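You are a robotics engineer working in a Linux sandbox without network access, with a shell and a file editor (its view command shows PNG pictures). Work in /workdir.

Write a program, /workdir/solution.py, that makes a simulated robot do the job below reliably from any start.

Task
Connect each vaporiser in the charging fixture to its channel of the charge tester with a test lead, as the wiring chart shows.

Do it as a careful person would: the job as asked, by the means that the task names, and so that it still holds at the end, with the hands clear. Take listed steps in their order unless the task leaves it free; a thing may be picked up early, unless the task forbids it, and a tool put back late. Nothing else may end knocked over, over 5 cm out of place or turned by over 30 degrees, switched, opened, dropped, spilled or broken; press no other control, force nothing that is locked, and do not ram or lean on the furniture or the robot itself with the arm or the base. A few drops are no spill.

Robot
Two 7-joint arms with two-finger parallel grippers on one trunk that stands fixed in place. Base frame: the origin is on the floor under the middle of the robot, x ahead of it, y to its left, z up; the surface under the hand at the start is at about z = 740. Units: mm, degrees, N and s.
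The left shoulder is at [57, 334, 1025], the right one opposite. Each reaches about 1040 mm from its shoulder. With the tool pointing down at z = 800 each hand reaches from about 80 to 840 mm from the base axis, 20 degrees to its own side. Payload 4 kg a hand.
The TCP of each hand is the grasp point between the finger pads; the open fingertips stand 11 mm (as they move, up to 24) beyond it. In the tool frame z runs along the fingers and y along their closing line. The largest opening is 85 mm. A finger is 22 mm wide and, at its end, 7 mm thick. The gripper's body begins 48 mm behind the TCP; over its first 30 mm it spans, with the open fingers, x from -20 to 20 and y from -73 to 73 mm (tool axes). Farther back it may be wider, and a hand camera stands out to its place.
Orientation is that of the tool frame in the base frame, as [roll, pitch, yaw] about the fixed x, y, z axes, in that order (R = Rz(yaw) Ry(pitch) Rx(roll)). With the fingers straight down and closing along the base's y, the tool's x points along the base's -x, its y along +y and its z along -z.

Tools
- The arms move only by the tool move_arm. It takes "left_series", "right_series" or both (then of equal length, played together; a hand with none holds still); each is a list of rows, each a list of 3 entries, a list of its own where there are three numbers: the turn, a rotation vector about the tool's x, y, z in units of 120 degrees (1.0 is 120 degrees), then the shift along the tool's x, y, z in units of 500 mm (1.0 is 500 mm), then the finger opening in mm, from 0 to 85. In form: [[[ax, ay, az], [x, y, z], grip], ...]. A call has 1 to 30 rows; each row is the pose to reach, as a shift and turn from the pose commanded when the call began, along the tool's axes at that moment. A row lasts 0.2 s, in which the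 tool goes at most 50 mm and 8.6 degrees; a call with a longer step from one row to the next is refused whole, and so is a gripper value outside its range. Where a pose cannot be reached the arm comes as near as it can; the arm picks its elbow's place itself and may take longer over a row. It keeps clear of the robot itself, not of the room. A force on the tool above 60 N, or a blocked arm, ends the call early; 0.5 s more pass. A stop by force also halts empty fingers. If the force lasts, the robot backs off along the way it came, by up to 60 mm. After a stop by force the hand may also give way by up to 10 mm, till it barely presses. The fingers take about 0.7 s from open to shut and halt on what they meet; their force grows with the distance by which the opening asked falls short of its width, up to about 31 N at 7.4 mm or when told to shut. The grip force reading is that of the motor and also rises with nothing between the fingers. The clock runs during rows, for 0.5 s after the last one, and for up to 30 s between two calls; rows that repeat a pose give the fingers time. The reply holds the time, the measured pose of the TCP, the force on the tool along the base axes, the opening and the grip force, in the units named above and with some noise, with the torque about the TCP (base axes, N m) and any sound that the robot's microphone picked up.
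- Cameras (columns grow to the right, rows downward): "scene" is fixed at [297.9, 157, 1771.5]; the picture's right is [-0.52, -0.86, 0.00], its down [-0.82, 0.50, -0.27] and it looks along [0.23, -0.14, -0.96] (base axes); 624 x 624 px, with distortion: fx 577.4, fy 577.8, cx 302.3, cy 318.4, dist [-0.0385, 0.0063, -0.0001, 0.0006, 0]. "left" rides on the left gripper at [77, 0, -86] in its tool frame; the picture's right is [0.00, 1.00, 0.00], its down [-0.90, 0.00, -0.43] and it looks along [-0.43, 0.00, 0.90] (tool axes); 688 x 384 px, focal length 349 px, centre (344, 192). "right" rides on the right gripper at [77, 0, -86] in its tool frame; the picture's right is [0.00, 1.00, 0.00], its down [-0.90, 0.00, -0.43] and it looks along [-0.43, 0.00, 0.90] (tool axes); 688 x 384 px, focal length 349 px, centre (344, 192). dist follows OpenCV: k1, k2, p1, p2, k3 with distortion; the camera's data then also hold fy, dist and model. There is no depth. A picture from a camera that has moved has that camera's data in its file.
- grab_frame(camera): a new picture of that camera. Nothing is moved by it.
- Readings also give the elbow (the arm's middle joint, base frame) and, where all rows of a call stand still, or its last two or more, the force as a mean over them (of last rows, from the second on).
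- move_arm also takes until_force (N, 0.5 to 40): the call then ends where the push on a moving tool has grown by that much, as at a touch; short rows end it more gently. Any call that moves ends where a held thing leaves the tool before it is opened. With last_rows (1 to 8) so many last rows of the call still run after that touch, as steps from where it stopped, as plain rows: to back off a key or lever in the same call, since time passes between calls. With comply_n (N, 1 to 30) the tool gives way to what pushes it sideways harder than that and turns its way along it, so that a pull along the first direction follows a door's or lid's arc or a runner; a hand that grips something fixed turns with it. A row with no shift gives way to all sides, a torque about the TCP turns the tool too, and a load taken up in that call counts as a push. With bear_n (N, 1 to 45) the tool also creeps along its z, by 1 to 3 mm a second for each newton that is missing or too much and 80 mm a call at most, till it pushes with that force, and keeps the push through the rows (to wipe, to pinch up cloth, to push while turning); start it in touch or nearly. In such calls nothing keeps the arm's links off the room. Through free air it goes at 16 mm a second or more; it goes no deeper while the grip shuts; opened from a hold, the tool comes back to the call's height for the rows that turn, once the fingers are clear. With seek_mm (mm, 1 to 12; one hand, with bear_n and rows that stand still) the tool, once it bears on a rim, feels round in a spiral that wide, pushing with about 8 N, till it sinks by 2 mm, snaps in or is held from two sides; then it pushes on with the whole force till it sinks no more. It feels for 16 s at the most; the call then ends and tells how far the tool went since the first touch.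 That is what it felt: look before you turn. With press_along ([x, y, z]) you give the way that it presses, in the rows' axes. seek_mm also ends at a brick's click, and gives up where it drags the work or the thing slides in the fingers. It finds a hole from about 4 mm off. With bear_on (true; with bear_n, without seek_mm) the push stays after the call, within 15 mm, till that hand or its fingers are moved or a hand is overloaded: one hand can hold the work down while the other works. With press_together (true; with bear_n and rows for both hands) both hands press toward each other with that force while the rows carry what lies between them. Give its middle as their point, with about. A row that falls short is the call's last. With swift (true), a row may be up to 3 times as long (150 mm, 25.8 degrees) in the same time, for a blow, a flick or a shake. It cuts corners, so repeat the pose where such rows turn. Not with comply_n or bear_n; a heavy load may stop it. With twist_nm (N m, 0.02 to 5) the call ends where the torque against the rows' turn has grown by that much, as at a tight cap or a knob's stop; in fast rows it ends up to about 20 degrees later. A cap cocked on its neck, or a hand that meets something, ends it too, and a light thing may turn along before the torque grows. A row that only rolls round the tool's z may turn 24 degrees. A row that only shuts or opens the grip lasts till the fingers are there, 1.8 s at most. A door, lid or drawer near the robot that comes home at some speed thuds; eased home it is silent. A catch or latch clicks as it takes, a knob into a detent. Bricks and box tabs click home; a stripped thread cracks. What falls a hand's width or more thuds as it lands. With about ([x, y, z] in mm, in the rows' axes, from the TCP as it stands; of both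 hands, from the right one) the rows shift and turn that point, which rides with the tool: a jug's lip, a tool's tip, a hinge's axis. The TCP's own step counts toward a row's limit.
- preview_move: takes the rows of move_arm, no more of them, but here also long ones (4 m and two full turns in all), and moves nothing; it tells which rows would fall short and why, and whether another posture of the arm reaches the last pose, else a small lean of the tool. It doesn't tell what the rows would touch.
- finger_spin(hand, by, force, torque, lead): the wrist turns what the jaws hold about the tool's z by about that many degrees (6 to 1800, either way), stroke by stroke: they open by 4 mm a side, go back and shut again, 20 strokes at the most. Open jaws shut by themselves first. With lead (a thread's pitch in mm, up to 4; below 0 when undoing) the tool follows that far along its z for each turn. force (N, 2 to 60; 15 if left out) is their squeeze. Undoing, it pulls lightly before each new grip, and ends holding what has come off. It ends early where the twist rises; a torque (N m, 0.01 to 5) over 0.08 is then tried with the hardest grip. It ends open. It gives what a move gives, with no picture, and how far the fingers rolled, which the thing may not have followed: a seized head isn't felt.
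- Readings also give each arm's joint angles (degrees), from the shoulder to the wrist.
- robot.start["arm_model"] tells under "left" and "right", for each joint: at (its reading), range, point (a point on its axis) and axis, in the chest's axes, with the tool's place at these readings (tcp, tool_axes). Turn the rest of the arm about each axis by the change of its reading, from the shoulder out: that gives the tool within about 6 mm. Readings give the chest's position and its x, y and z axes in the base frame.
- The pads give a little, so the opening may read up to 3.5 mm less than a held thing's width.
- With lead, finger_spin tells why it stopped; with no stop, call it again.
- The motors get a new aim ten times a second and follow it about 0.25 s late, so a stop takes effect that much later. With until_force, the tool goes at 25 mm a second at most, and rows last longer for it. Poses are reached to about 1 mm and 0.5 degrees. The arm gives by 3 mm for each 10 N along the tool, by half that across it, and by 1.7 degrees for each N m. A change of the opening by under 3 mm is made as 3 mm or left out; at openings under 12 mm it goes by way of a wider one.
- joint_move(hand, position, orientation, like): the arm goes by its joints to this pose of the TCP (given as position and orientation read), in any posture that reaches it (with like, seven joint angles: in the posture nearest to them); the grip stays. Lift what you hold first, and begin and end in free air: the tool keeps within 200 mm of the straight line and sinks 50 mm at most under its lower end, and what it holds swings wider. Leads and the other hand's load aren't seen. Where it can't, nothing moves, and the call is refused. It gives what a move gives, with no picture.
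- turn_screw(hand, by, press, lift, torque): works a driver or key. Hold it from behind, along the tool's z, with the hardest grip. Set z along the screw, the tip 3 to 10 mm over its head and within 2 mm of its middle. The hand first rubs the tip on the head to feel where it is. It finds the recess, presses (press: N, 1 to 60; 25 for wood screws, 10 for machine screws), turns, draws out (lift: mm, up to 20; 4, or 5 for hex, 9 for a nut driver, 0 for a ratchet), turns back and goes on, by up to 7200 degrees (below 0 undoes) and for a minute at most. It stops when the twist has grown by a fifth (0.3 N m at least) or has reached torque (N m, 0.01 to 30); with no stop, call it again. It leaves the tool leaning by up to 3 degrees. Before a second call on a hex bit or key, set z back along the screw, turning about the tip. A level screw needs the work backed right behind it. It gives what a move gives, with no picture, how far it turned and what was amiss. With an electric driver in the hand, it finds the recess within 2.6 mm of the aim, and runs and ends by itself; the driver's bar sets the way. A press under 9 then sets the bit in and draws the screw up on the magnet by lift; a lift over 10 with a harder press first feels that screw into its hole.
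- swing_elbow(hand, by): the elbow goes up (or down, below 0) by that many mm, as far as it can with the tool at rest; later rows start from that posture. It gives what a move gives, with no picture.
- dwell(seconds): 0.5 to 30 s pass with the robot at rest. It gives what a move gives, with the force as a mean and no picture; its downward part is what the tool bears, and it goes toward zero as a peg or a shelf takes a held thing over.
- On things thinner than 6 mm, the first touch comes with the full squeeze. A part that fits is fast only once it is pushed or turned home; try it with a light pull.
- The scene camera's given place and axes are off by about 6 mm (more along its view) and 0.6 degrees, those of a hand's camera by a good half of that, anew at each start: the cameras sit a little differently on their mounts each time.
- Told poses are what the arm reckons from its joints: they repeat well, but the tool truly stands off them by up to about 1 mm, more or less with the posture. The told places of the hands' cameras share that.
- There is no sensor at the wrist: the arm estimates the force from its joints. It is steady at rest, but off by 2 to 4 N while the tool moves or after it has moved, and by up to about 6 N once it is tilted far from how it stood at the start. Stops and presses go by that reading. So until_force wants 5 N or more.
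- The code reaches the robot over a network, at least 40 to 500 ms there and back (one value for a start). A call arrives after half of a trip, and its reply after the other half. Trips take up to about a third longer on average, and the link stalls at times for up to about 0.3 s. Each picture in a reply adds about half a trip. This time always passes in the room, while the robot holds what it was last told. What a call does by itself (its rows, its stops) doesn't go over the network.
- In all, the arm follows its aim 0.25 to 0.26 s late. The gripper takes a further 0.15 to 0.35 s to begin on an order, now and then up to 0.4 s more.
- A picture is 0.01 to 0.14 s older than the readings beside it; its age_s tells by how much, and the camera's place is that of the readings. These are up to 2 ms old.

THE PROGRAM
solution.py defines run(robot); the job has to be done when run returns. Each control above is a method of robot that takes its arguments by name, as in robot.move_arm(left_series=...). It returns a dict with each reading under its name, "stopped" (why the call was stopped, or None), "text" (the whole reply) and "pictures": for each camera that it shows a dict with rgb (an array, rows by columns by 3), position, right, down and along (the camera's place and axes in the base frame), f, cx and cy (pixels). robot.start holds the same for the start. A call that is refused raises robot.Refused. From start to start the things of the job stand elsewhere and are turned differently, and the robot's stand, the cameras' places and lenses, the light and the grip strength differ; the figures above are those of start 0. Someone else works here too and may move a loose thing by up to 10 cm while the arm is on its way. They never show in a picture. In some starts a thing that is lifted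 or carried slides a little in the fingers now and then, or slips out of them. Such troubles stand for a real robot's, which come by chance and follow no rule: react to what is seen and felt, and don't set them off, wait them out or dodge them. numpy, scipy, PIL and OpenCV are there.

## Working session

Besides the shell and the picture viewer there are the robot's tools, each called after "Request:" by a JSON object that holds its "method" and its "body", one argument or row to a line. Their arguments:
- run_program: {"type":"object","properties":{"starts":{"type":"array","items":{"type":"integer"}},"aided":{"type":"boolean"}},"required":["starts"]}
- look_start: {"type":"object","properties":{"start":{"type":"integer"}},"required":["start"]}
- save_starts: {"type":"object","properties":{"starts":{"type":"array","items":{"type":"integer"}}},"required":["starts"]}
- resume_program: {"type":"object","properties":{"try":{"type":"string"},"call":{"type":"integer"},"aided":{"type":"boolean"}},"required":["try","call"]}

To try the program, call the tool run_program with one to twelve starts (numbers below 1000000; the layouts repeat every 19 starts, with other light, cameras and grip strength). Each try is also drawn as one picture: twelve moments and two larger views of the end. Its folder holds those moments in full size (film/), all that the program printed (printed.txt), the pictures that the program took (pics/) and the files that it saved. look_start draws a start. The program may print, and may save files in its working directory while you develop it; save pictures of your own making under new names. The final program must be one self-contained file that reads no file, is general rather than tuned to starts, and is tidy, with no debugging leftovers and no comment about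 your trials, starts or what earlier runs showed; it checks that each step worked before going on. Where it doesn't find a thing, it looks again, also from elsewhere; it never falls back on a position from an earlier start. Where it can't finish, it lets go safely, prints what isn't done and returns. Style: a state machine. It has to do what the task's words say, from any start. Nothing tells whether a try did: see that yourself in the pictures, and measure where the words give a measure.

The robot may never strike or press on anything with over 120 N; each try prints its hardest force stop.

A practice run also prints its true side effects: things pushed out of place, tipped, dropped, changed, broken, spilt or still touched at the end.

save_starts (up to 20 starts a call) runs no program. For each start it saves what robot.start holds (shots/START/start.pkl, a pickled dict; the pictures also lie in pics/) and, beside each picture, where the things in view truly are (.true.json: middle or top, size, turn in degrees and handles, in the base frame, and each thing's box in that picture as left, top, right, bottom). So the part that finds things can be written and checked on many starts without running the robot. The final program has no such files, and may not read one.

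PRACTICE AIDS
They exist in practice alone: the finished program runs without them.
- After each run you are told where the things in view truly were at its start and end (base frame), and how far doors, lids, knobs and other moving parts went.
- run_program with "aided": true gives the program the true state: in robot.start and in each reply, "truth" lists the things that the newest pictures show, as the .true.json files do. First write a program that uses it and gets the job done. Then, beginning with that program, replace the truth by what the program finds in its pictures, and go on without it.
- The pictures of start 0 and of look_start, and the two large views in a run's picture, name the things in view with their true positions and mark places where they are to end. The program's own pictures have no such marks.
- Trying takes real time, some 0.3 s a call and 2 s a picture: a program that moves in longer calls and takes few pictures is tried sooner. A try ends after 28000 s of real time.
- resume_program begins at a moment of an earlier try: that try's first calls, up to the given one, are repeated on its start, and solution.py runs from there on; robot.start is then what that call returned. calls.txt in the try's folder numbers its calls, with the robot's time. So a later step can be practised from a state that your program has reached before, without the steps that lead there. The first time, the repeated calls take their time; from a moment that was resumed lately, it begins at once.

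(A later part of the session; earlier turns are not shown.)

```bash
cd /workdir && ls . src dev runs | head -120 && wc -l src/*.py && cat build && cat src/f_job.py
```

```text
.:
__pycache__
build
dev
pics
py
runs
shots
solution.py
src
start0
v

dev:
base.py
collect.py
core.py
data.py
gauge.pkl
geo.py
mont.py
mounts.pkl
rec.py
tail.py

runs:
003_start0
004_start0
005_start0
006_start0
007_start14
008_start0
009_start18
009_start7
010_start0
010_start1
010_start2
010_start3
010_start4
010_start5
010_start6
010_start8
010_start9
011_start10
011_start11
011_start12
011_start13
011_start14
011_start15
011_start16
011_start17
012_start0
013_start1
013_start12
013_start14
013_start8
014_start0
014_start1
014_start14
014_start18
015_start14
015_start16
015_start18
015_start4
015_start6
015_start7
016_start19
016_start28
016_start29
016_start32
016_start34
016_start35

src:
a_rig.py
b_calib.py
c_bench.py
d_leads.py
e_room.py
f_job.py
  211 src/a_rig.py
   87 src/b_calib.py
  249 src/c_bench.py
  243 src/d_leads.py
  120 src/e_room.py
  530 src/f_job.py
 1440 total
#!/bin/bash
cd /workdir
if [ "$1" = final ]; then cat src/*.py > solution.py; else (cat src/*.py dev/rec.py; echo "_DBG=${1:-1}; _LEADS=${2:-9}; _SURVEYS=${3:-12}"; cat dev/tail.py) > solution.py; fi
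python3 -m py_compile solution.py && (python3 -m pyflakes solution.py 2>/dev/null | grep -v redefin; true)


# ---------------------------------------------------------------- pairing plugs

UNTRACED = 60.0         # cost of pairing two plugs whose cable can't be followed
UNPAIRED = 70.0


@dataclass
class Lead:
    """The plugs taken to be on one cable, by kind; one of them may not have been found."""
    plugs: dict
    sure: bool = False


def pair_plugs(mat_map, plugs, count, strangers):
    """Sorts plugs into so many leads by following their cables. `strangers` lists pairs of places known not to be joined."""
    smalls, larges = ([plug for plug in plugs if plug.kind is kind][:count] for kind in KINDS)
    clear = [plug for plug in smalls + larges if plug.score > 0.7]
    costs = np.full((count, count), UNPAIRED)
    for i, small in enumerate(smalls):
        for j, (large, cost) in enumerate(zip(larges, mat_map.trace(small, larges))):
            tried = any(np.abs(pair - [small.place, large.place]).max() < 15.0 for pair in strangers)
            if not tried and np.linalg.norm(small.place - large.place) < SPAN + 8.0:
                costs[i, j] = min(cost, UNTRACED)
    best = optimize.linear_sum_assignment(costs)
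    leads = []
    for i, j in zip(*best):
        if costs[i, j] < UNPAIRED:
            others = costs.copy()
            # With every plug in sight, none can be left without a mate.
            others[i, j] = 3.0 * UNPAIRED if len(clear) == 2 * count else UNPAIRED
            margin = others[optimize.linear_sum_assignment(others)].sum() - costs[best].sum()
            leads.append(Lead({SMALL: smalls[i], LARGE: larges[j]}, margin > 40.0))
    paired = [plug for lead in leads for plug in lead.plugs.values()]
    return leads + [Lead({plug.kind: plug}) for plug in clear if plug not in paired]


# ---------------------------------------------------------------- the job

CARRY_HEIGHT = 105.0    # over the mat; the fingers then clear the loops of connected leads
# Where a plug is aimed, up and to the left of its socket, in each round of pushes.
AIMS = ([(0, 0)], [(0, 0), (2, 0), (-2, 0)], [(0, 0), (0, 1.8), (0, -1.8), (3.5, 0), (-3.5, 0)])


@dataclass
class Hold:
    """A plug between the fingers: where its middle is in the tool frame, and the tool's lean that holds it level."""
    plug: Plug
    inside: np.ndarray
    tilt: float
    roll: float

    def pose(self, place, heading):
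        pose = Pose(place, wrist_yaw(self.plug.kind.hand, heading), self.tilt, self.roll)
        return pose.shifted(-pose.matrix @ self.inside)


class Job:
    """The state machine. Each state is a method that returns the next one."""

    def __init__(self, robot):
        self.rig = Rig(robot)
        self.rough = None           # rough middle of the vaporiser sockets
        self.rows = {}              # kind -> Row
        self.colours = self.figures = None
        self.links = []             # what the chart asks for: kind -> socket index
        self.seated = {kind: set() for kind in KINDS}
        self.room = self.lead = self.link = None
        self.grasps, self.holds = {}, {}
        self.ends = {}              # where the plugs of the lead in work were last let go
        self.strangers = []         # pairs of places whose plugs proved not to be on one cable
        self.misses = []            # places where a plug couldn't be taken
        self.make_way = False       # whether the lead in work is only to be laid aside
        self.surveys = self.asides = self.gaugings = 0
        self.trouble = None

    def work(self):
        state = self.begin
        while state is not None:
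            state = state()

    def fail(self, trouble):
        self.trouble = trouble
        return self.finish

    @property
    def level(self):
        return np.mean([row.mat for row in self.rows.values()]) if len(self.rows) == 2 else BENCH_HEIGHT

    @property
    def open_links(self):
        return [link for link in self.links if any(index not in self.seated[kind] for kind, index in link.items())]

    # ---- finding things

    def begin(self):
        for hand in HANDS:
            self.rig.rest(hand)
        return self.find_bench

    def find_bench(self):
        for x, y in ((300, 170), (300, 350), (330, -20), (420, 170), (420, 380), (260, 60)):
            self.rig.move({"left": camera_pose([x, y, 1110.0], 0.0, 46.0),
                           "right": camera_pose([300.0, min(y - 380.0, -190.0), 1110.0], 0.0, 46.0)}, hold=1)
            self.rough = find_fixture(self.rig.look("left"))
            if self.rough is not None:
                self.rough[1] -= SMALL.pitch / 2.0
                return self.calibrate
        return self.fail("the charging fixture wasn't found")

    def survey_poses(self, shift=(0.0, 0.0)):
        """Pairs of poses from which the hand cameras look straight down on the mat, from its left to its right."""
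        x, y = (self.rows[SMALL].middle if self.rows else self.rough)[:2] + shift
        return [{"left": camera_pose([x - 150.0, y + left, self.level + 210.0], 90.0, 0.0),
                 "right": camera_pose([x - 150.0, y + right, self.level + 210.0], -90.0, 0.0)}
                for left, right in ((160.0, -290.0), (30.0, -420.0), (-100.0, -550.0))]

    def calibrate(self):
        """Finds how each hand camera sits from where it sees its own fingers."""
        todo = list(HANDS)
        for poses in self.survey_poses()[1:] + self.survey_poses((-40.0, -40.0)):
            self.rig.move(poses)
            shots = {hand: [] for hand in todo}
            for opening in (30.0, 85.0):
                self.rig.grip(dict.fromkeys(todo, opening))
                for hand in todo:
                    shots[hand].append((self.rig.look(hand), opening))
            for hand in shots:
                mount = fit_mount(shots[hand])
                if mount is not None:
                    self.rig.mount[hand] = mount
                    todo.remove(hand)
            if not todo:
                return self.find_sockets
        return self.fail("the hand cameras couldn't be calibrated")

    def find_sockets(self):
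        near = {SMALL: self.rough, LARGE: self.rough - [0.0, 285.0, 0.0]}
        for back, aside in ((130.0, 0.0), (130.0, 0.0), (145.0, 20.0), (125.0, -25.0), (160.0, -50.0), (150.0, 60.0)):
            places = {kind: near[kind] + [-back, aside, 150.0] for kind in KINDS}
            self.rig.move({kind.hand: camera_pose(places[kind], 0.0, 45.0) for kind in KINDS}, hold=1)
            self.rig.settle()
            for kind in (kind for kind in KINDS if kind not in self.rows):
                view = self.rig.look(kind.hand)
                row = find_row(view, kind, near[kind])
                if row is None:
                    continue
                centred, near[kind] = np.linalg.norm(row.middle - near[kind]) < 20.0, row.middle
                if kind is SMALL:
                    marks = self.colours = vaporiser_colours(view, row)
                else:
                    marks = self.figures = channel_figures(view, row)
                if centred and marks is not None:
                    self.rows[kind] = row
            if len(self.rows) == 2:
                return self.read_wiring
        return self.fail("the sockets weren't found")

    def read_wiring(self):
        x, y = self.rows[LARGE].middle[:2]
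        for back, aside, lean in ((120, 105, 68), (120, 55, 72), (120, 165, 72), (150, 105, 62), (90, 0, 66), (150, 200, 76)):
            place = np.array([x - back, y + aside, self.level + 320.0])
            self.rig.move({"right": camera_pose(place, 0.0, lean), "left": Pose([430.0, place[1] + 330.0, 1030.0])}, hold=1)
            wiring = read_chart(self.rig.look("right"), self.figures)
            if wiring is not None:
                # From the inside out, so that the loops keep off the plugs that still lie on the mat.
                self.links = [{SMALL: index, LARGE: wiring[name]} for index, name in enumerate(self.colours)][::-1]
                self.rig.move({"right": Pose([430.0, y - 100.0, 1030.0])})
                return self.survey
        return self.fail("the wiring chart couldn't be read")

    def raise_hands(self, hands=HANDS):
        """Lifts hands above everything on the bench."""
        rises = {hand: self.level + 150.0 - self.rig.pose(hand).place[2] for hand in hands}
        poses = {hand: self.rig.pose(hand).shifted(rise * UP) for hand, rise in rises.items() if rise > 15.0}
        if poses:
            self.rig.move(poses)

    def survey(self):
        """Maps the mat with the loose leads on it; each time from a slightly different place."""
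        self.surveys += 1
        if self.surveys > 24:
            return self.fail("no lead could be taken and plugged in")
        self.raise_hands()
        self.rig.opening = dict.fromkeys(HANDS, 85.0)
        views = []
        for poses in self.survey_poses(((0.0, 0.0), (-12.0, 20.0), (12.0, -20.0))[len(self.misses) % 3]):
            if not self.rig.move(poses, hold=1) or any(map(self.rig.contorted, HANDS)):
                self.raise_hands()
                for hand in HANDS:
                    self.rig.rest(hand)
                self.rig.move(poses, hold=1)
            views += [self.rig.look(hand) for hand in HANDS]
        middle = np.round(self.rows[SMALL].middle[:2])
        self.room = Room(MatMap(views, middle - [345.0, 680.0], middle + [80.0, 210.0], self.level), self.rows, self.seated)
        return self.choose

    def under_next_loop(self, plug):
        """Whether a plug lies where the next lead to be connected will drape its loop."""
        small, large = (self.rows[kind].socket(index) for kind, index in self.open_links[0].items())
        span = np.linalg.norm(small - large)
        reach = [40.0 + 0.42 * math.sqrt(CABLE_LENGTH ** 2 - span ** 2), 30.0 + span / 2.0]
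        return np.linalg.norm((plug.place - (small + large) / 2.0)[:2] / reach, 3) < 1.0

    def best_way(self, lead):
        """The rank of a lead, lowest first and below 0 if it can't wait, and the grasps for it, or None.
        With a single grasp the lead is to be towed."""
        grasps = {kind: self.room.plan_grasp(plug) for kind, plug in lead.plugs.items()}
        costs = {kind: grasp.cost + 35.0 * sum(np.linalg.norm(grasp.plug.place - miss) < 15.0 for miss in self.misses)
                 for kind, grasp in grasps.items() if grasp is not None}
        if not costs:
            return None
        places = [plug.place for plug in lead.plugs.values()]
        gap = self.rows[SMALL].middle[0] - max(place[0] for place in places) if len(places) == 2 else 30.0
        easier, hemmed_in = min(costs, key=costs.get), gap < 50.0
        if len(costs) == 2 and places[0][1] - places[1][1] > HANDS_APART and max(costs.values()) < (45.0 if hemmed_in else 100.0):
            return gap + sum(costs.values()) - 400.0 * any(map(self.under_next_loop, lead.plugs.values())), grasps
        return gap + costs[easier] + (-150.0 if hemmed_in else 100.0), {easier: grasps[easier]}

    def choose(self):
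        """Picks the lead to deal with next: those near the sockets first, before loops come to lie over them."""
        plugs = self.room.map.plugs(self.room.floor)
        ways = [(self.best_way(lead), lead) for lead in pair_plugs(self.room.map, plugs, len(self.open_links), self.strangers)]
        ways = sorted(((*way, lead) for way, lead in ways if way is not None), key=lambda way: way[0])
        if not ways:
            self.misses.append(np.zeros(3))
            return self.survey
        _, self.grasps, self.lead = ways[0]
        self.link, self.gaugings = self.open_links[0], 0
        self.make_way = len(ways) > 1 and ways[1][0] < 0.0 and self.asides < 2 and not self.seated[SMALL]
        return self.pick

    # ---- taking a lead

    def pick(self):
        """Looks at the chosen plugs again from close above, and takes them."""
        rig = self.rig
        rig.opening.update({kind.hand: 50.0 for kind in self.grasps})
        above = {kind.hand: grasp.pose.shifted(70.0 * UP) for kind, grasp in self.grasps.items()}
        if not rig.move({hand: [pose.shifted(50.0 * UP), pose] for hand, pose in above.items()}, hold=1):
            return self.missed(self.grasps)
        for kind, grasp in self.grasps.items():
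            plug, place = grasp.plug, np.round(grasp.plug.place[:2])
            close_up = MatMap([rig.look(kind.hand)], place - 55.0, place + 55.0, self.level)
            plug = fit_plug(close_up.views[0], close_up.whites[0], kind, plug.place, plug.heading + np.array([-8, 0, 8]), 4.0)
            grasp = self.room.plan_grasp(plug, close_up) if plug.score > 0.6 else None
            if grasp is None:
                return self.missed([kind])
            self.grasps[kind] = grasp
        blocked = self.take(self.grasps)
        if blocked:
            return self.missed(blocked)
        return self.lift if len(self.holds) == 2 else self.tow

    def take(self, grasps):
        """Lowers the fingers around plugs and shuts them. Returns the kinds for which that failed."""
        rig, poses = self.rig, {kind.hand: grasp.pose for kind, grasp in grasps.items()}
        rig.grip({kind.hand: grasp.opening for kind, grasp in grasps.items()})
        start = {hand: pose.shifted(45.0 * UP) for hand, pose in poses.items()}
        rig.move(start)
        rig.trim(start)
        rig.move({hand: pose.shifted(2.5 * UP) for hand, pose in poses.items()}, step=5.0, until_force=7.0)
        if any(rig.pose(hand).place[2] > pose.place[2] + 4.5 for hand, pose in poses.items()):
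            return list(grasps)
        rig.move(poses)
        rig.trim({hand: pose for hand, pose in poses.items() if not pose.roll})
        return self.shut(grasps)

    def shut(self, grasps):
        """Shuts the fingers on plugs, or opens them again if any of these isn't gripped. Returns those kinds."""
        rig = self.rig
        rig.grip({kind.hand: 0.0 for kind in grasps})
        failed = [kind for kind in grasps if not self.gripping(kind)]
        if failed:
            rig.grip({kind.hand: grasp.opening for kind, grasp in grasps.items()})
            return failed
        for kind, grasp in grasps.items():
            inside = rig.pose(kind.hand).to_tool(grasp.plug.place) * [1.0, 0.0, 1.0]
            # A plug turns only a little with pads that lean sideways.
            self.holds[kind] = Hold(grasp.plug, inside, grasp.pose.tilt, 0.7 * grasp.pose.roll)
        return []

    def gripping(self, kind):
        """Whether a hand has its plug, and nothing more, between its fingers."""
        return abs(self.rig.width(kind.hand) - kind.width) < 1.2

    def end_of(self, kind):
        """Where that end of the lead in work is."""
        return self.rig.pose(kind.hand).to_base(self.holds[kind].inside) if kind in self.holds else self.ends[kind]

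    def missed(self, kinds):
        self.misses += [self.grasps[kind].plug.place for kind in kinds]
        self.raise_hands([kind.hand for kind in self.grasps])
        return self.clear_up

    def lift(self):
        """Raises the lead, slack, so that it doesn't bring connected loops up to the fingers.
        One that only has to make way stays low, as a cable keeps the bend that it hangs in."""
        rig, across = self.rig, self.holds[LARGE].plug.place - self.holds[SMALL].plug.place
        span = np.linalg.norm(across)
        inward = across / span * np.clip((span - 330.0) / 2.0, 0.0, 45.0)
        rig.move({hand: rig.pose(hand).shifted(25.0 * UP) for hand in HANDS}, step=25.0)
        if self.make_way:
            self.asides += 1
            return self.clear_up
        rig.move({hand: rig.pose(hand).shifted(SIDE[hand] * inward + (CARRY_HEIGHT - 29.0) * UP) for hand in HANDS}, step=25.0)
        if not all(map(self.gripping, KINDS)):
            return self.clear_up
        return self.carry if self.lead.sure else self.tug

    def tug(self):
        """Draws the hands gently apart, which shows whether they hold one and the same lead."""
        rig, (small, large) = self.rig, (self.holds[kind].plug.place for kind in KINDS)
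        middle = (small + large) / 2.0
        middle[[0, 2]] = np.clip(middle[0], 340.0, self.rows[SMALL].middle[0] - 85.0), self.level + CARRY_HEIGHT

        def stretched(span):
            return {kind.hand: hold.pose(middle + [0.0, SIDE[kind.hand] * span / 2.0, 0.0], 90.0 * SIDE[kind.hand])
                    for kind, hold in self.holds.items()}

        rig.move(stretched(SPAN - 18.0), step=25.0)
        apart = rig.move(stretched(SPAN + 18.0), step=2.0, until_force=6.0)
        rig.move(stretched(SPAN - 70.0))
        if not all(map(self.gripping, KINDS)):
            return self.clear_up
        if apart:
            self.strangers.append(np.array([self.set_down(SMALL, small, large), self.set_down(LARGE, large, small)]))
        return self.clear_up if apart else self.carry

    def tow(self):
        """Draws a lead by the plug in hand until its other plug lies in the open."""
        rig, (kind, hold) = self.rig, next(iter(self.holds.items()))
        held, other = hold.plug, OTHER[kind]
        stuck = self.lead.plugs.get(other)
        if stuck is None:
            place = [self.rows[other].middle[0] - 15.0, held.place[1] + SIDE[other.hand] * (SPAN - 20.0), held.place[2]]
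            stuck = Plug(other, np.array(place), 90.0 * SIDE[other.hand])
        end, freed = self.room.plan_tow(held, stuck)
        self.ends[other] = stuck.place
        if end is None:
            self.misses.append(held.place)
            return self.clear_up
        way = (end - stuck.place) * [1.0, 1.0, 0.0]
        inward = (stuck.place - held.place) / np.linalg.norm(stuck.place - held.place)
        slack = stuck.place + (TOW_SPAN - 15.0) * way / np.linalg.norm(way) + TOW_HEIGHT * UP
        raised = rig.pose(kind.hand).shifted(25.0 * UP)
        rig.move({kind.hand: [raised, raised.shifted(40.0 * inward + [-30.0, 0.0, 85.0]), hold.pose(slack, heading_of(way))]}, step=25.0)
        rig.move({kind.hand: hold.pose(end, heading_of(way))}, step=5.0, until_force=10.0)
        if self.gripping(kind):
            self.set_down(kind, held.place, freed)
        return self.clear_up

    # ---- plugging it in

    def before_socket(self, kind, gap, up=0.0, left=0.0):
        """The pose that holds a plug's nose so far before its socket."""
        row = self.rows[kind]
        place = self.seat(kind, self.link[kind]).point(-kind.nose - gap, left) + up * UP
        return self.holds[kind].pose(place, row.heading)

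    def seat(self, kind, index):
        """A plug as it sits in a socket."""
        row = self.rows[kind]
        place = row.socket(index) - kind.length / 2.0 * unit(row.heading)
        return Plug(kind, np.r_[place[:2], self.level + SOCKET_HEIGHT], row.heading)

    def waiting_pose(self, kind):
        return self.before_socket(kind, 50.0, CARRY_HEIGHT - SOCKET_HEIGHT)

    def carry(self):
        poses = {kind.hand: self.waiting_pose(kind) for kind in KINDS}
        poses["right"].place[1] = min(poses["right"].place[1], poses["left"].place[1] - 200.0)
        arrived = self.rig.move(poses, step=25.0)
        return self.insert if arrived and all(map(self.gripping, KINDS)) else self.clear_up

    @property
    def in_turn(self):
        """The kind of plug to be plugged in next."""
        return SMALL if SMALL in self.holds else LARGE

    def push_home(self, kind, up, left):
        """One straight push at a socket. True if the plug snapped in."""
        rig, hand, force = self.rig, kind.hand, 38.0 if self.gaugings > 1 else 28.0
        start = self.before_socket(kind, 5.0, up, left)
        rig.move({hand: start})
        rig.trim({hand: start})
        rig.move({hand: start.shifted((16.0 + force / 1.8) * unit(self.rows[kind].heading))}, step=2.0, until_force=force)
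        return rig.heard("snap")

    def insert(self):
        rig, kind = self.rig, self.in_turn
        rig.move({kind.hand: self.before_socket(kind, 12.0, 25.0)}, step=25.0)
        for up, left in AIMS[self.gaugings]:
            if not self.gripping(kind):
                break
            if self.push_home(kind, up, left):
                return self.release
            rig.move({kind.hand: rig.pose(kind.hand).shifted(-10.0 * unit(self.rows[kind].heading))})
        rig.move({kind.hand: [self.before_socket(kind, 12.0, 25.0), self.waiting_pose(kind)]})
        if not all(map(self.gripping, self.holds)):
            return self.clear_up
        return (self.gauge, self.regrip, self.clear_up)[self.gaugings]

    def gauge(self):
        """A plug that won't go in may have shifted in the fingers: looks how it sits, against the mat."""
        rig, kind, views = self.rig, self.in_turn, []
        over = self.rows[kind].socket(self.link[kind]) + (CARRY_HEIGHT - 20.0) * UP
        for back, outward in ((135.0, 0.0), (150.0, 10.0), (132.0, 25.0)):
            rig.move({kind.hand: Pose(over + [-back, outward * SIDE[kind.hand], 0.0], 0.0, -10.0)}, hold=1)
            views.append(rig.look(kind.hand))
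        hold = self.holds[kind]
        hold.inside, hold.tilt = fit_held_plug(views, kind, hold.inside, hold.tilt)
        self.gaugings += 1
        rig.move({kind.hand: self.waiting_pose(kind)})
        return self.insert

    def regrip(self):
        """Lets a plug settle flat on the mat between loosened fingers, and grips it anew."""
        rig, kind = self.rig, self.in_turn
        spot = self.lay_down(kind, self.roomy_place(kind), self.end_of(OTHER[kind]), kind.width + 2.0)
        pose = Pose(spot.point(-kind.setback) + (fingertip(kind.width) - kind.height / 2.0 + 0.7) * UP,
                    wrist_yaw(kind.hand, spot.heading))
        rig.move({kind.hand: pose})
        failed = self.shut({kind: Grasp(spot, pose, kind.width + 8.0, 0.0)})
        rig.move({kind.hand: pose.shifted(CARRY_HEIGHT * UP)}, step=25.0)
        return self.clear_up if failed else self.gauge

    def let_go_of(self, kind):
        """Opens the fingers just enough to leave a seated plug, and lifts them away."""
        self.rig.grip({kind.hand: kind.width + 9.0})
        del self.holds[kind]
        pose = self.rig.pose(kind.hand).shifted([-5.0, 0.0, 45.0])
        self.rig.move({kind.hand: [pose, pose.shifted([-40.0, 70.0 * SIDE[kind.hand], 70.0])]})

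    def release(self):
        kind = self.in_turn
        self.seated[kind].add(self.link[kind])
        self.ends[kind], self.gaugings = self.seat(kind, self.link[kind]).point(-30.0), 0
        self.let_go_of(kind)
        return self.insert if self.holds else self.clear_up

    # ---- when something has gone amiss

    def roomy_place(self, kind):
        return self.rows[kind].middle + [-130.0, 45.0 if kind is SMALL else -95.0, 0.0]

    def lay_down(self, kind, wanted, anchor, opening):
        """Lowers a held plug onto a free spot of the mat and loosens the fingers. Returns it as it lies there."""
        rig, hold = self.rig, self.holds.pop(kind)
        spot = self.room.free_spot(hold.plug, wanted, anchor)
        pose, now = hold.pose(spot.place, spot.heading), rig.pose(kind.hand)
        over = pose.shifted(max(now.place[2] - pose.place[2], 25.0) * UP)
        rig.move({kind.hand: [over, pose.shifted(20.0 * UP)]}, step=25.0)
        rig.move({kind.hand: pose}, step=4.0, until_force=7.0)
        rig.grip({kind.hand: opening})
        self.ends[kind] = spot.place
        return spot

    def set_down(self, kind, wanted, anchor):
        """Leaves a held plug on the mat, and returns that place."""
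        spot = self.lay_down(kind, wanted, anchor, kind.width + 8.0)
        self.rig.move({kind.hand: self.rig.pose(kind.hand).shifted(CARRY_HEIGHT * UP)})
        return spot.place

    def clear_up(self):
        """Leaves the hands empty and every lead either connected or loose."""
        for kind in [kind for kind in self.holds if not self.gripping(kind)]:
            self.ends[kind] = self.end_of(kind)
            del self.holds[kind]
            self.rig.grip({kind.hand: 30.0})
            self.raise_hands([kind.hand])
        for kind in list(self.holds):
            self.set_down(kind, self.roomy_place(kind), self.end_of(OTHER[kind]))
        for self.link in self.open_links:
            if any(index in self.seated[kind] for kind, index in self.link.items()):
                return self.unplug
        return self.inspect

    def take_seated(self, kind, index):
        """Shuts the fingers on a plug in its socket. False if none is there."""
        self.raise_hands()
        plug, other = self.seat(kind, index), OTHER[kind].hand
        pose = Pose(plug.point(-kind.setback) + (fingertip(kind.width) - 3.5) * UP, plug.heading)
        aside = Pose([pose.place[0] - 120.0, pose.place[1] + 330.0 * SIDE[other], self.level + 200.0], 45.0 * SIDE[other])
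        self.rig.move({kind.hand: pose.shifted([-10.0, 0.0, 100.0]), other: aside})
        return not self.take({kind: Grasp(plug, pose, kind.width + 9.0, 0.0)})

    def unplug(self):
        """Frees the one seated end of a lead, so that the lead can be taken as a whole again."""
        kind = SMALL if self.link[SMALL] in self.seated[SMALL] else LARGE
        self.seated[kind].discard(self.link[kind])
        if not self.take_seated(kind, self.link[kind]):
            self.raise_hands()
            return self.clear_up
        self.rig.move({kind.hand: self.before_socket(kind, 25.0)}, step=4.0)
        self.rig.move({kind.hand: self.waiting_pose(kind)}, step=25.0)
        self.ends[OTHER[kind]] = self.seat(OTHER[kind], self.link[OTHER[kind]]).point(-100.0)
        return self.clear_up

    # ---- the end

    def inspect(self):
        """Looks down on the plugs in their sockets. One that doesn't look home is felt for and pushed."""
        rig = self.rig
        self.raise_hands()
        rig.opening = dict.fromkeys(HANDS, 85.0)
        doubtful = [(kind, index) for kind in KINDS for index in self.seated[kind]]
        for back, aside in ((28.0, 0.0), (45.0, 15.0)):
            if doubtful:
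                rig.move({kind.hand: camera_pose(row.middle + [-back, aside * SIDE[kind.hand], 240.0], 90.0 * SIDE[kind.hand], 0.0)
                          for kind, row in self.rows.items()}, hold=1)
                views = {kind: rig.look(kind.hand) for kind in KINDS}
                doubtful = [(kind, index) for kind, index in doubtful if not looks_seated(views[kind], self.seat(kind, index))]
        for kind, index in doubtful:
            if not self.take_seated(kind, index):
                self.seated[kind].discard(index)
                return self.clear_up
            rig.move({kind.hand: rig.pose(kind.hand).shifted(24.0 * unit(self.rows[kind].heading))}, step=2.0, until_force=28.0)
            self.let_go_of(kind)
        return self.survey if self.open_links else self.finish

    def finish(self):
        """Takes the hands away and tells what is left undone."""
        self.raise_hands()
        self.rig.move({hand: Pose([400.0, 240.0 * SIDE[hand], self.level + 280.0], 30.0 * SIDE[hand]) for hand in HANDS})
        if self.trouble:
            names = [self.colours[link[SMALL]] for link in self.open_links] if self.links else ["all"]
            print(f"Not done: {self.trouble}. Vaporisers not connected: {', '.join(names)}.")
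        return None
```

Request:
{"method": "run_program", "body": {
  "starts": [4,6,7,14,18,12,3,11],
  "aided": true
}}

```text
start 4: the program ran to its end; ended at 463 s after 332 calls; force stops 0; side effects: none; picture: runs/017_start4/film.png
truly, at the start (base frame, mm): test lead middle [352.0, -7.0, 742.0]; small plug middle [343.0, 221.0, 744.0], turned 2.0 degrees; large plug middle [361.0, -238.0, 744.0], turned -178.0 degrees; test lead middle [397.0, -16.0, 742.0]; small plug middle [392.0, 213.0, 744.0], turned 2.0 degrees; large plug middle [404.0, -247.0, 744.0], turned -179.0 degrees; test lead middle [443.0, 17.0, 742.0]; small plug middle [433.0, 245.0, 744.0], turned 3.0 degrees; large plug middle [456.0, -214.0, 744.0], turned -177.0 degrees; test lead middle [590.0, -98.0, 742.0]; small plug middle [583.0, 130.0, 746.0], turned 7.0 degrees; large plug middle [592.0, -329.0, 744.0], turned -177.0 degrees; test lead middle [572.0, -23.0, 742.0]; small plug middle [571.0, 205.0, 744.0], turned 1.0 degrees; large plug middle [570.0, -253.0, 744.0], turned 179.0 degrees; folded work shirt middle [616.0, 508.0, 769.0], turned -89.0 degrees
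truly, at the end (base frame, mm): test lead middle [512.0, 67.0, 765.0]; small plug middle [594.0, 236.0, 780.0], turned -89.0 degrees; large plug middle [594.0, -103.0, 780.0], turned -90.0 degrees; test lead middle [491.0, 65.0, 756.0]; small plug middle [594.0, 188.0, 780.0], turned -90.0 degrees; large plug middle [594.0, -61.0, 780.0], turned -90.0 degrees; test lead middle [509.0, -23.0, 761.0]; small plug middle [594.0, 140.0, 780.0], turned -89.0 degrees; large plug middle [594.0, -187.0, 780.0], turned -90.0 degrees; test lead middle [512.0, -65.0, 763.0]; small plug middle [594.0, 92.0, 780.0], turned -89.0 degrees; large plug middle [594.0, -229.0, 780.0], turned -90.0 degrees; test lead middle [519.0, -21.0, 757.0]; small plug middle [594.0, 44.0, 780.0], turned -91.0 degrees; large plug middle [594.0, -145.0, 780.0], turned -90.0 degrees; pink vaporiser middle [592.0, -415.0, 795.0], turned -96.0 degrees

start 6: the program ran to its end; ended at 377 s after 258 calls; force stops 0; side effects: none; picture: runs/017_start6/film.png
truly, at the start (base frame, mm): test lead middle [330.0, 94.0, 742.0]; small plug middle [329.0, 323.0, 744.0], turned 0.0 degrees; large plug middle [331.0, -137.0, 744.0], turned -180.0 degrees; test lead middle [395.0, 131.0, 742.0]; small plug middle [401.0, 360.0, 744.0], turned -1.0 degrees; large plug middle [391.0, -100.0, 744.0], turned 179.0 degrees; test lead middle [478.0, 85.0, 742.0]; small plug middle [475.0, 313.0, 744.0], turned 1.0 degrees; large plug middle [481.0, -147.0, 744.0], turned -179.0 degrees; test lead middle [540.0, 74.0, 742.0]; small plug middle [513.0, 301.0, 744.0], turned 7.0 degrees; large plug middle [568.0, -155.0, 744.0], turned -169.0 degrees; test lead middle [567.0, 146.0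, 742.0]; small plug middle [563.0, 375.0, 744.0], turned 1.0 degrees; large plug middle [576.0, -85.0, 744.0], turned -174.0 degrees; pink vaporiser middle [592.0, -265.0, 795.0], turned -96.0 degrees
truly, at the end (base frame, mm): test lead middle [513.0, 218.0, 766.0]; small plug middle [594.0, 386.0, 780.0], turned -90.0 degrees; large plug middle [594.0, 47.0, 780.0], turned -90.0 degrees; test lead middle [491.0, 215.0, 757.0]; small plug middle [594.0, 338.0, 780.0], turned -90.0 degrees; large plug middle [594.0, 89.0, 780.0], turned -90.0 degrees; test lead middle [510.0, 127.0, 757.0]; small plug middle [594.0, 290.0, 780.0], turned -90.0 degrees; large plug middle [594.0, -37.0, 780.0], turned -90.0 degrees; test lead middle [510.0, 83.0, 754.0]; small plug middle [594.0, 242.0, 780.0], turned -89.0 degrees; large plug middle [594.0, -79.0, 780.0], turned -90.0 degrees; test lead middle [480.0, 102.0, 757.0]; small plug middle [594.0, 194.0, 780.0], turned -90.0 degrees; large plug middle [594.0, 5.0, 780.0], turned -90.0 degrees; pink vaporiser middle [592.0, -265.0, 795.0], turned -96.0 degrees

start 7: the program ran to its end; ended at 473 s after 382 calls; force stops 0; side effects: none; picture: runs/017_start7/film.png
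truly, at the start (base frame, mm): test lead middle [481.0, 17.0, 742.0]; small plug middle [520.0, 240.0, 744.0], turned -2.0 degrees; large plug middle [447.0, -211.0, 744.0], turned 170.0 degrees; test lead middle [503.0, -4.0, 743.0]; small plug middle [445.0, 217.0, 744.0], turned 16.0 degrees; large plug middle [562.0, -227.0, 744.0], turned -167.0 degrees; test lead middle [627.0, -18.0, 743.0]; small plug middle [646.0, 209.0, 746.0], turned -6.0 degrees; large plug middle [617.0, -249.0, 744.0], turned 177.0 degrees; test lead middle [537.0, 89.0, 743.0]; small plug middle [557.0, 316.0, 744.0], turned -5.0 degrees; large plug middle [517.0, -141.0, 745.0], turned 174.0 degrees; test lead middle [643.0, 47.0, 743.0]; small plug middle [632.0, 275.0, 744.0], turned 3.0 degrees; large plug middle [654.0, -183.0, 744.0], turned -177.0 degrees; pink vaporiser middle [642.0, -315.0, 795.0], turned -96.0 degrees
truly, at the end (base frame, mm): test lead middle [539.0, 167.0, 758.0]; small plug middle [644.0, 288.0, 780.0], turned -90.0 degrees; large plug middle [644.0, 39.0, 780.0], turned -90.0 degrees; test lead middle [560.0, 31.0, 758.0]; small plug middle [644.0, 192.0, 780.0], turned 90.0 degrees; large plug middle [644.0, -129.0, 780.0], turned 90.0 degrees; test lead middle [538.0, 37.0, 754.0]; small plug middle [644.0, 144.0, 780.0], turned -90.0 degrees; large plug middle [644.0, -44.0, 780.0], turned -90.0 degrees; test lead middle [561.0, 76.0, 759.0]; small plug middle [644.0, 240.0, 780.0], turned -90.0 degrees; large plug middle [644.0, -87.0, 780.0], turned -90.0 degrees; test lead middle [644.0, 47.0, 742.0]; small plug middle [640.0, 276.0, 744.0], turned 2.0 degrees; large plug middle [654.0, -183.0, 744.0], turned -177.0 degrees; pink vaporiser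 middle [642.0, -315.0, 795.0], turned -96.0 degrees

start 14: the program ran to its end; ended at 341 s after 265 calls; force stops 0; side effects: none; picture: runs/017_start14/film.png
truly, at the start (base frame, mm): test lead middle [432.0, -43.0, 743.0]; small plug middle [389.0, 181.0, 744.0], turned 11.0 degrees; large plug middle [472.0, -269.0, 744.0], turned -170.0 degrees; test lead middle [424.0, 46.0, 742.0]; small plug middle [461.0, 271.0, 744.0], turned -9.0 degrees; large plug middle [387.0, -182.0, 744.0], turned 171.0 degrees; test lead middle [585.0, -14.0, 742.0]; small plug middle [613.0, 213.0, 744.0], turned -7.0 degrees; large plug middle [559.0, -243.0, 744.0], turned 173.0 degrees; test lead middle [534.0, 39.0, 742.0]; small plug middle [551.0, 267.0, 744.0], turned -4.0 degrees; large plug middle [517.0, -192.0, 744.0], turned 176.0 degrees; test lead middle [626.0, 65.0, 742.0]; small plug middle [629.0, 294.0, 744.0], turned -1.0 degrees; large plug middle [620.0, -165.0, 744.0], turned 179.0 degrees; pink vaporiser middle [642.0, -365.0, 795.0], turned -96.0 degrees
truly, at the end (base frame, mm): test lead middle [540.0, 116.0, 757.0]; small plug middle [644.0, 238.0, 780.0], turned -90.0 degrees; large plug middle [644.0, -11.0, 780.0], turned -90.0 degrees; test lead middle [563.0, 118.0, 766.0]; small plug middle [644.0, 286.0, 780.0], turned -89.0 degrees; large plug middle [644.0, -53.0, 780.0], turned -90.0 degrees; test lead middle [560.0, -18.0, 754.0]; small plug middle [644.0, 142.0, 780.0], turned -90.0 degrees; large plug middle [644.0, -179.0, 780.0], turned -90.0 degrees; test lead middle [561.0, 26.0, 757.0]; small plug middle [644.0, 190.0, 780.0], turned -90.0 degrees; large plug middle [644.0, -137.0, 780.0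], turned -90.0 degrees; test lead middle [530.0, -1.0, 757.0]; small plug middle [644.0, 94.0, 780.0], turned -90.0 degrees; large plug middle [643.0, -95.0, 780.0], turned -90.0 degrees; pink vaporiser middle [642.0, -365.0, 795.0], turned -96.0 degrees

start 18: the program ran to its end; ended at 455 s after 343 calls; force stops 0; side effects: none; picture: runs/017_start18/film.png
truly, at the start (base frame, mm): test lead middle [420.0, 30.0, 742.0]; small plug middle [423.0, 259.0, 744.0], turned -1.0 degrees; large plug middle [417.0, -201.0, 744.0], turned 179.0 degrees; test lead middle [586.0, -125.0, 749.0]; small plug middle [667.0, 76.0, 794.0], turned -34.0 degrees; large plug middle [538.0, -348.0, 744.0], turned 173.0 degrees; test lead middle [466.0, -64.0, 742.0]; small plug middle [480.0, 164.0, 744.0], turned -3.0 degrees; large plug middle [454.0, -295.0, 744.0], turned 177.0 degrees; test lead middle [566.0, -68.0, 743.0]; small plug middle [551.0, 158.0, 744.0], turned 4.0 degrees; large plug middle [589.0, -295.0, 744.0], turned 179.0 degrees; test lead middle [617.0, 30.0, 742.0]; small plug middle [629.0, 258.0, 744.0], turned -2.0 degrees; large plug middle [606.0, -200.0, 744.0], turned 178.0 degrees; pink vaporiser middle [642.0, -415.0, 795.0], turned -96.0 degrees
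truly, at the end (base frame, mm): test lead middle [562.0, 68.0, 763.0]; small plug middle [644.0, 236.0, 780.0], turned -90.0 degrees; large plug middle [644.0, -103.0, 780.0], turned -90.0 degrees; test lead middle [561.0, -65.0, 754.0]; small plug middle [644.0, 92.0, 780.0], turned -89.0 degrees; large plug middle [644.0, -229.0, 780.0], turned -90.0 degrees; test lead middle [552.0, 70.0, 757.0]; small plug middle [644.0, 188.0, 780.0], turned -90.0 degrees; large plug middle [644.0, -61.0, 780.0], turned -90.0 degrees; test lead middle [564.0, -28.0, 756.0]; small plug middle [644.0, 140.0, 780.0], turned -90.0 degrees; large plug middle [644.0, -187.0, 780.0], turned -90.0 degrees; test lead middle [530.0, -49.0, 756.0]; small plug middle [643.0, 44.0, 780.0], turned -92.0 degrees; large plug middle [644.0, -145.0, 780.0], turned -90.0 degrees; pink vaporiser middle [642.0, -415.0, 795.0], turned -96.0 degrees

start 12: the program ran to its end; ended at 418 s after 292 calls; force stops 0; side effects: none; picture: runs/017_start12/film.png
truly, at the start (base frame, mm): test lead middle [400.0, -73.0, 742.0]; small plug middle [378.0, 154.0, 744.0], turned 5.0 degrees; large plug middle [422.0, -303.0, 744.0], turned -175.0 degrees; test lead middle [520.0, -120.0, 742.0]; small plug middle [519.0, 109.0, 744.0], turned 1.0 degrees; large plug middle [524.0, -350.0, 744.0], turned -179.0 degrees; test lead middle [413.0, 14.0, 742.0]; small plug middle [381.0, 241.0, 744.0], turned 10.0 degrees; large plug middle [445.0, -215.0, 744.0], turned -172.0 degrees; test lead middle [484.0, -26.0, 742.0]; small plug middle [479.0, 203.0, 744.0], turned 1.0 degrees; large plug middle [489.0, -257.0, 744.0], turned -179.0 degrees; test lead middle [573.0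, -48.0, 742.0]; small plug middle [583.0, 181.0, 744.0], turned -3.0 degrees; large plug middle [562.0, -278.0, 744.0], turned 177.0 degrees; pink vaporiser middle [592.0, -415.0, 795.0], turned -96.0 degrees
truly, at the end (base frame, mm): test lead middle [513.0, 69.0, 764.0]; small plug middle [594.0, 236.0, 780.0], turned -90.0 degrees; large plug middle [594.0, -103.0, 780.0], turned -90.0 degrees; test lead middle [510.0, -67.0, 757.0]; small plug middle [594.0, 92.0, 780.0], turned -90.0 degrees; large plug middle [594.0, -229.0, 780.0], turned -90.0 degrees; test lead middle [491.0, 63.0, 756.0]; small plug middle [594.0, 188.0, 780.0], turned -90.0 degrees; large plug middle [594.0, -61.0, 780.0], turned -90.0 degrees; test lead middle [511.0, -22.0, 758.0]; small plug middle [594.0, 140.0, 780.0], turned -90.0 degrees; large plug middle [594.0, -187.0, 780.0], turned -90.0 degrees; test lead middle [516.0, -84.0, 754.0]; small plug middle [594.0, 44.0, 780.0], turned -90.0 degrees; large plug middle [594.0, -145.0, 780.0], turned -90.0 degrees; pink vaporiser middle [592.0, -415.0, 795.0], turned -96.0 degrees

start 3: the program ran to its end; ended at 280 s after 231 calls; force stops 0; side effects: none; picture: runs/017_start3/film.png
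truly, at the start (base frame, mm): test lead middle [385.0, -6.0, 742.0]; small plug middle [382.0, 223.0, 744.0], turned 1.0 degrees; large plug middle [389.0, -237.0, 744.0], turned -179.0 degrees; test lead middle [448.0, -56.0, 742.0]; small plug middle [451.0, 173.0, 744.0], turned -1.0 degrees; large plug middle [446.0, -287.0, 744.0], turned 179.0 degrees; test lead middle [486.0, -19.0, 742.0]; small plug middle [487.0, 209.0, 744.0], turned 0.0 degrees; large plug middle [486.0, -250.0, 744.0], turned 180.0 degrees; test lead middle [552.0, -115.0, 742.0]; small plug middle [536.0, 113.0, 744.0], turned 4.0 degrees; large plug middle [568.0, -345.0, 744.0], turned -176.0 degrees; test lead middle [628.0, -103.0, 742.0]; small plug middle [617.0, 125.0, 744.0], turned 2.0 degrees; large plug middle [637.0, -334.0, 744.0], turned -178.0 degrees; pink vaporiser middle [642.0, -415.0, 795.0], turned -96.0 degrees
truly, at the end (base frame, mm): test lead middle [564.0, 68.0, 764.0]; small plug middle [644.0, 236.0, 780.0], turned -90.0 degrees; large plug middle [644.0, -103.0, 780.0], turned -90.0 degrees; test lead middle [541.0, 65.0, 756.0]; small plug middle [644.0, 188.0, 780.0], turned -90.0 degrees; large plug middle [644.0, -61.0, 780.0], turned -90.0 degrees; test lead middle [561.0, -24.0, 765.0]; small plug middle [644.0, 140.0, 780.0], turned -90.0 degrees; large plug middle [644.0, -187.0, 780.0], turned -90.0 degrees; test lead middle [559.0, -69.0, 756.0]; small plug middle [644.0, 92.0, 780.0], turned -90.0 degrees; large plug middle [644.0, -229.0, 780.0], turned -90.0 degrees; test lead middle [579.0, -70.0, 756.0]; small plug middle [644.0, 44.0, 780.0], turned -90.0 degrees; large plug middle [644.0, -145.0, 780.0], turned -90.0 degrees;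 pink vaporiser middle [642.0, -415.0, 795.0], turned -96.0 degrees

start 11: the program ran to its end; ended at 297 s after 231 calls; force stops 0; side effects: none; picture: runs/017_start11/film.png
truly, at the start (base frame, mm): test lead middle [357.0, 46.0, 742.0]; small plug middle [354.0, 275.0, 744.0], turned 1.0 degrees; large plug middle [360.0, -185.0, 744.0], turned -179.0 degrees; test lead middle [555.0, 19.0, 742.0]; small plug middle [562.0, 248.0, 744.0], turned -1.0 degrees; large plug middle [550.0, -212.0, 744.0], turned 179.0 degrees; test lead middle [497.0, -23.0, 742.0]; small plug middle [499.0, 206.0, 744.0], turned 0.0 degrees; large plug middle [496.0, -254.0, 744.0], turned 180.0 degrees; test lead middle [471.0, 63.0, 742.0]; small plug middle [477.0, 291.0, 744.0], turned -1.0 degrees; large plug middle [466.0, -168.0, 744.0], turned 179.0 degrees; test lead middle [622.0, 24.0, 742.0]; small plug middle [600.0, 252.0, 744.0], turned 5.0 degrees; large plug middle [642.0, -206.0, 744.0], turned -175.0 degrees; pink vaporiser middle [642.0, -315.0, 795.0], turned -96.0 degrees
truly, at the end (base frame, mm): test lead middle [563.0, 168.0, 765.0]; small plug middle [644.0, 336.0, 780.0], turned -90.0 degrees; large plug middle [644.0, -3.0, 780.0], turned -90.0 degrees; test lead middle [560.0, 33.0, 755.0]; small plug middle [644.0, 192.0, 780.0], turned -90.0 degrees; large plug middle [644.0, -129.0, 780.0], turned -90.0 degrees; test lead middle [560.0, 76.0, 765.0]; small plug middle [644.0, 240.0, 780.0], turned -90.0 degrees; large plug middle [644.0, -87.0, 780.0], turned -90.0 degrees; test lead middle [540.0, 161.0, 757.0]; small plug middle [644.0, 288.0, 780.0], turned -90.0 degrees; large plug middle [644.0, 39.0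, 780.0], turned -90.0 degrees; test lead middle [582.0, 36.0, 756.0]; small plug middle [644.0, 144.0, 780.0], turned -90.0 degrees; large plug middle [644.0, -45.0, 780.0], turned -90.0 degrees; pink vaporiser middle [642.0, -315.0, 795.0], turned -96.0 degrees
```

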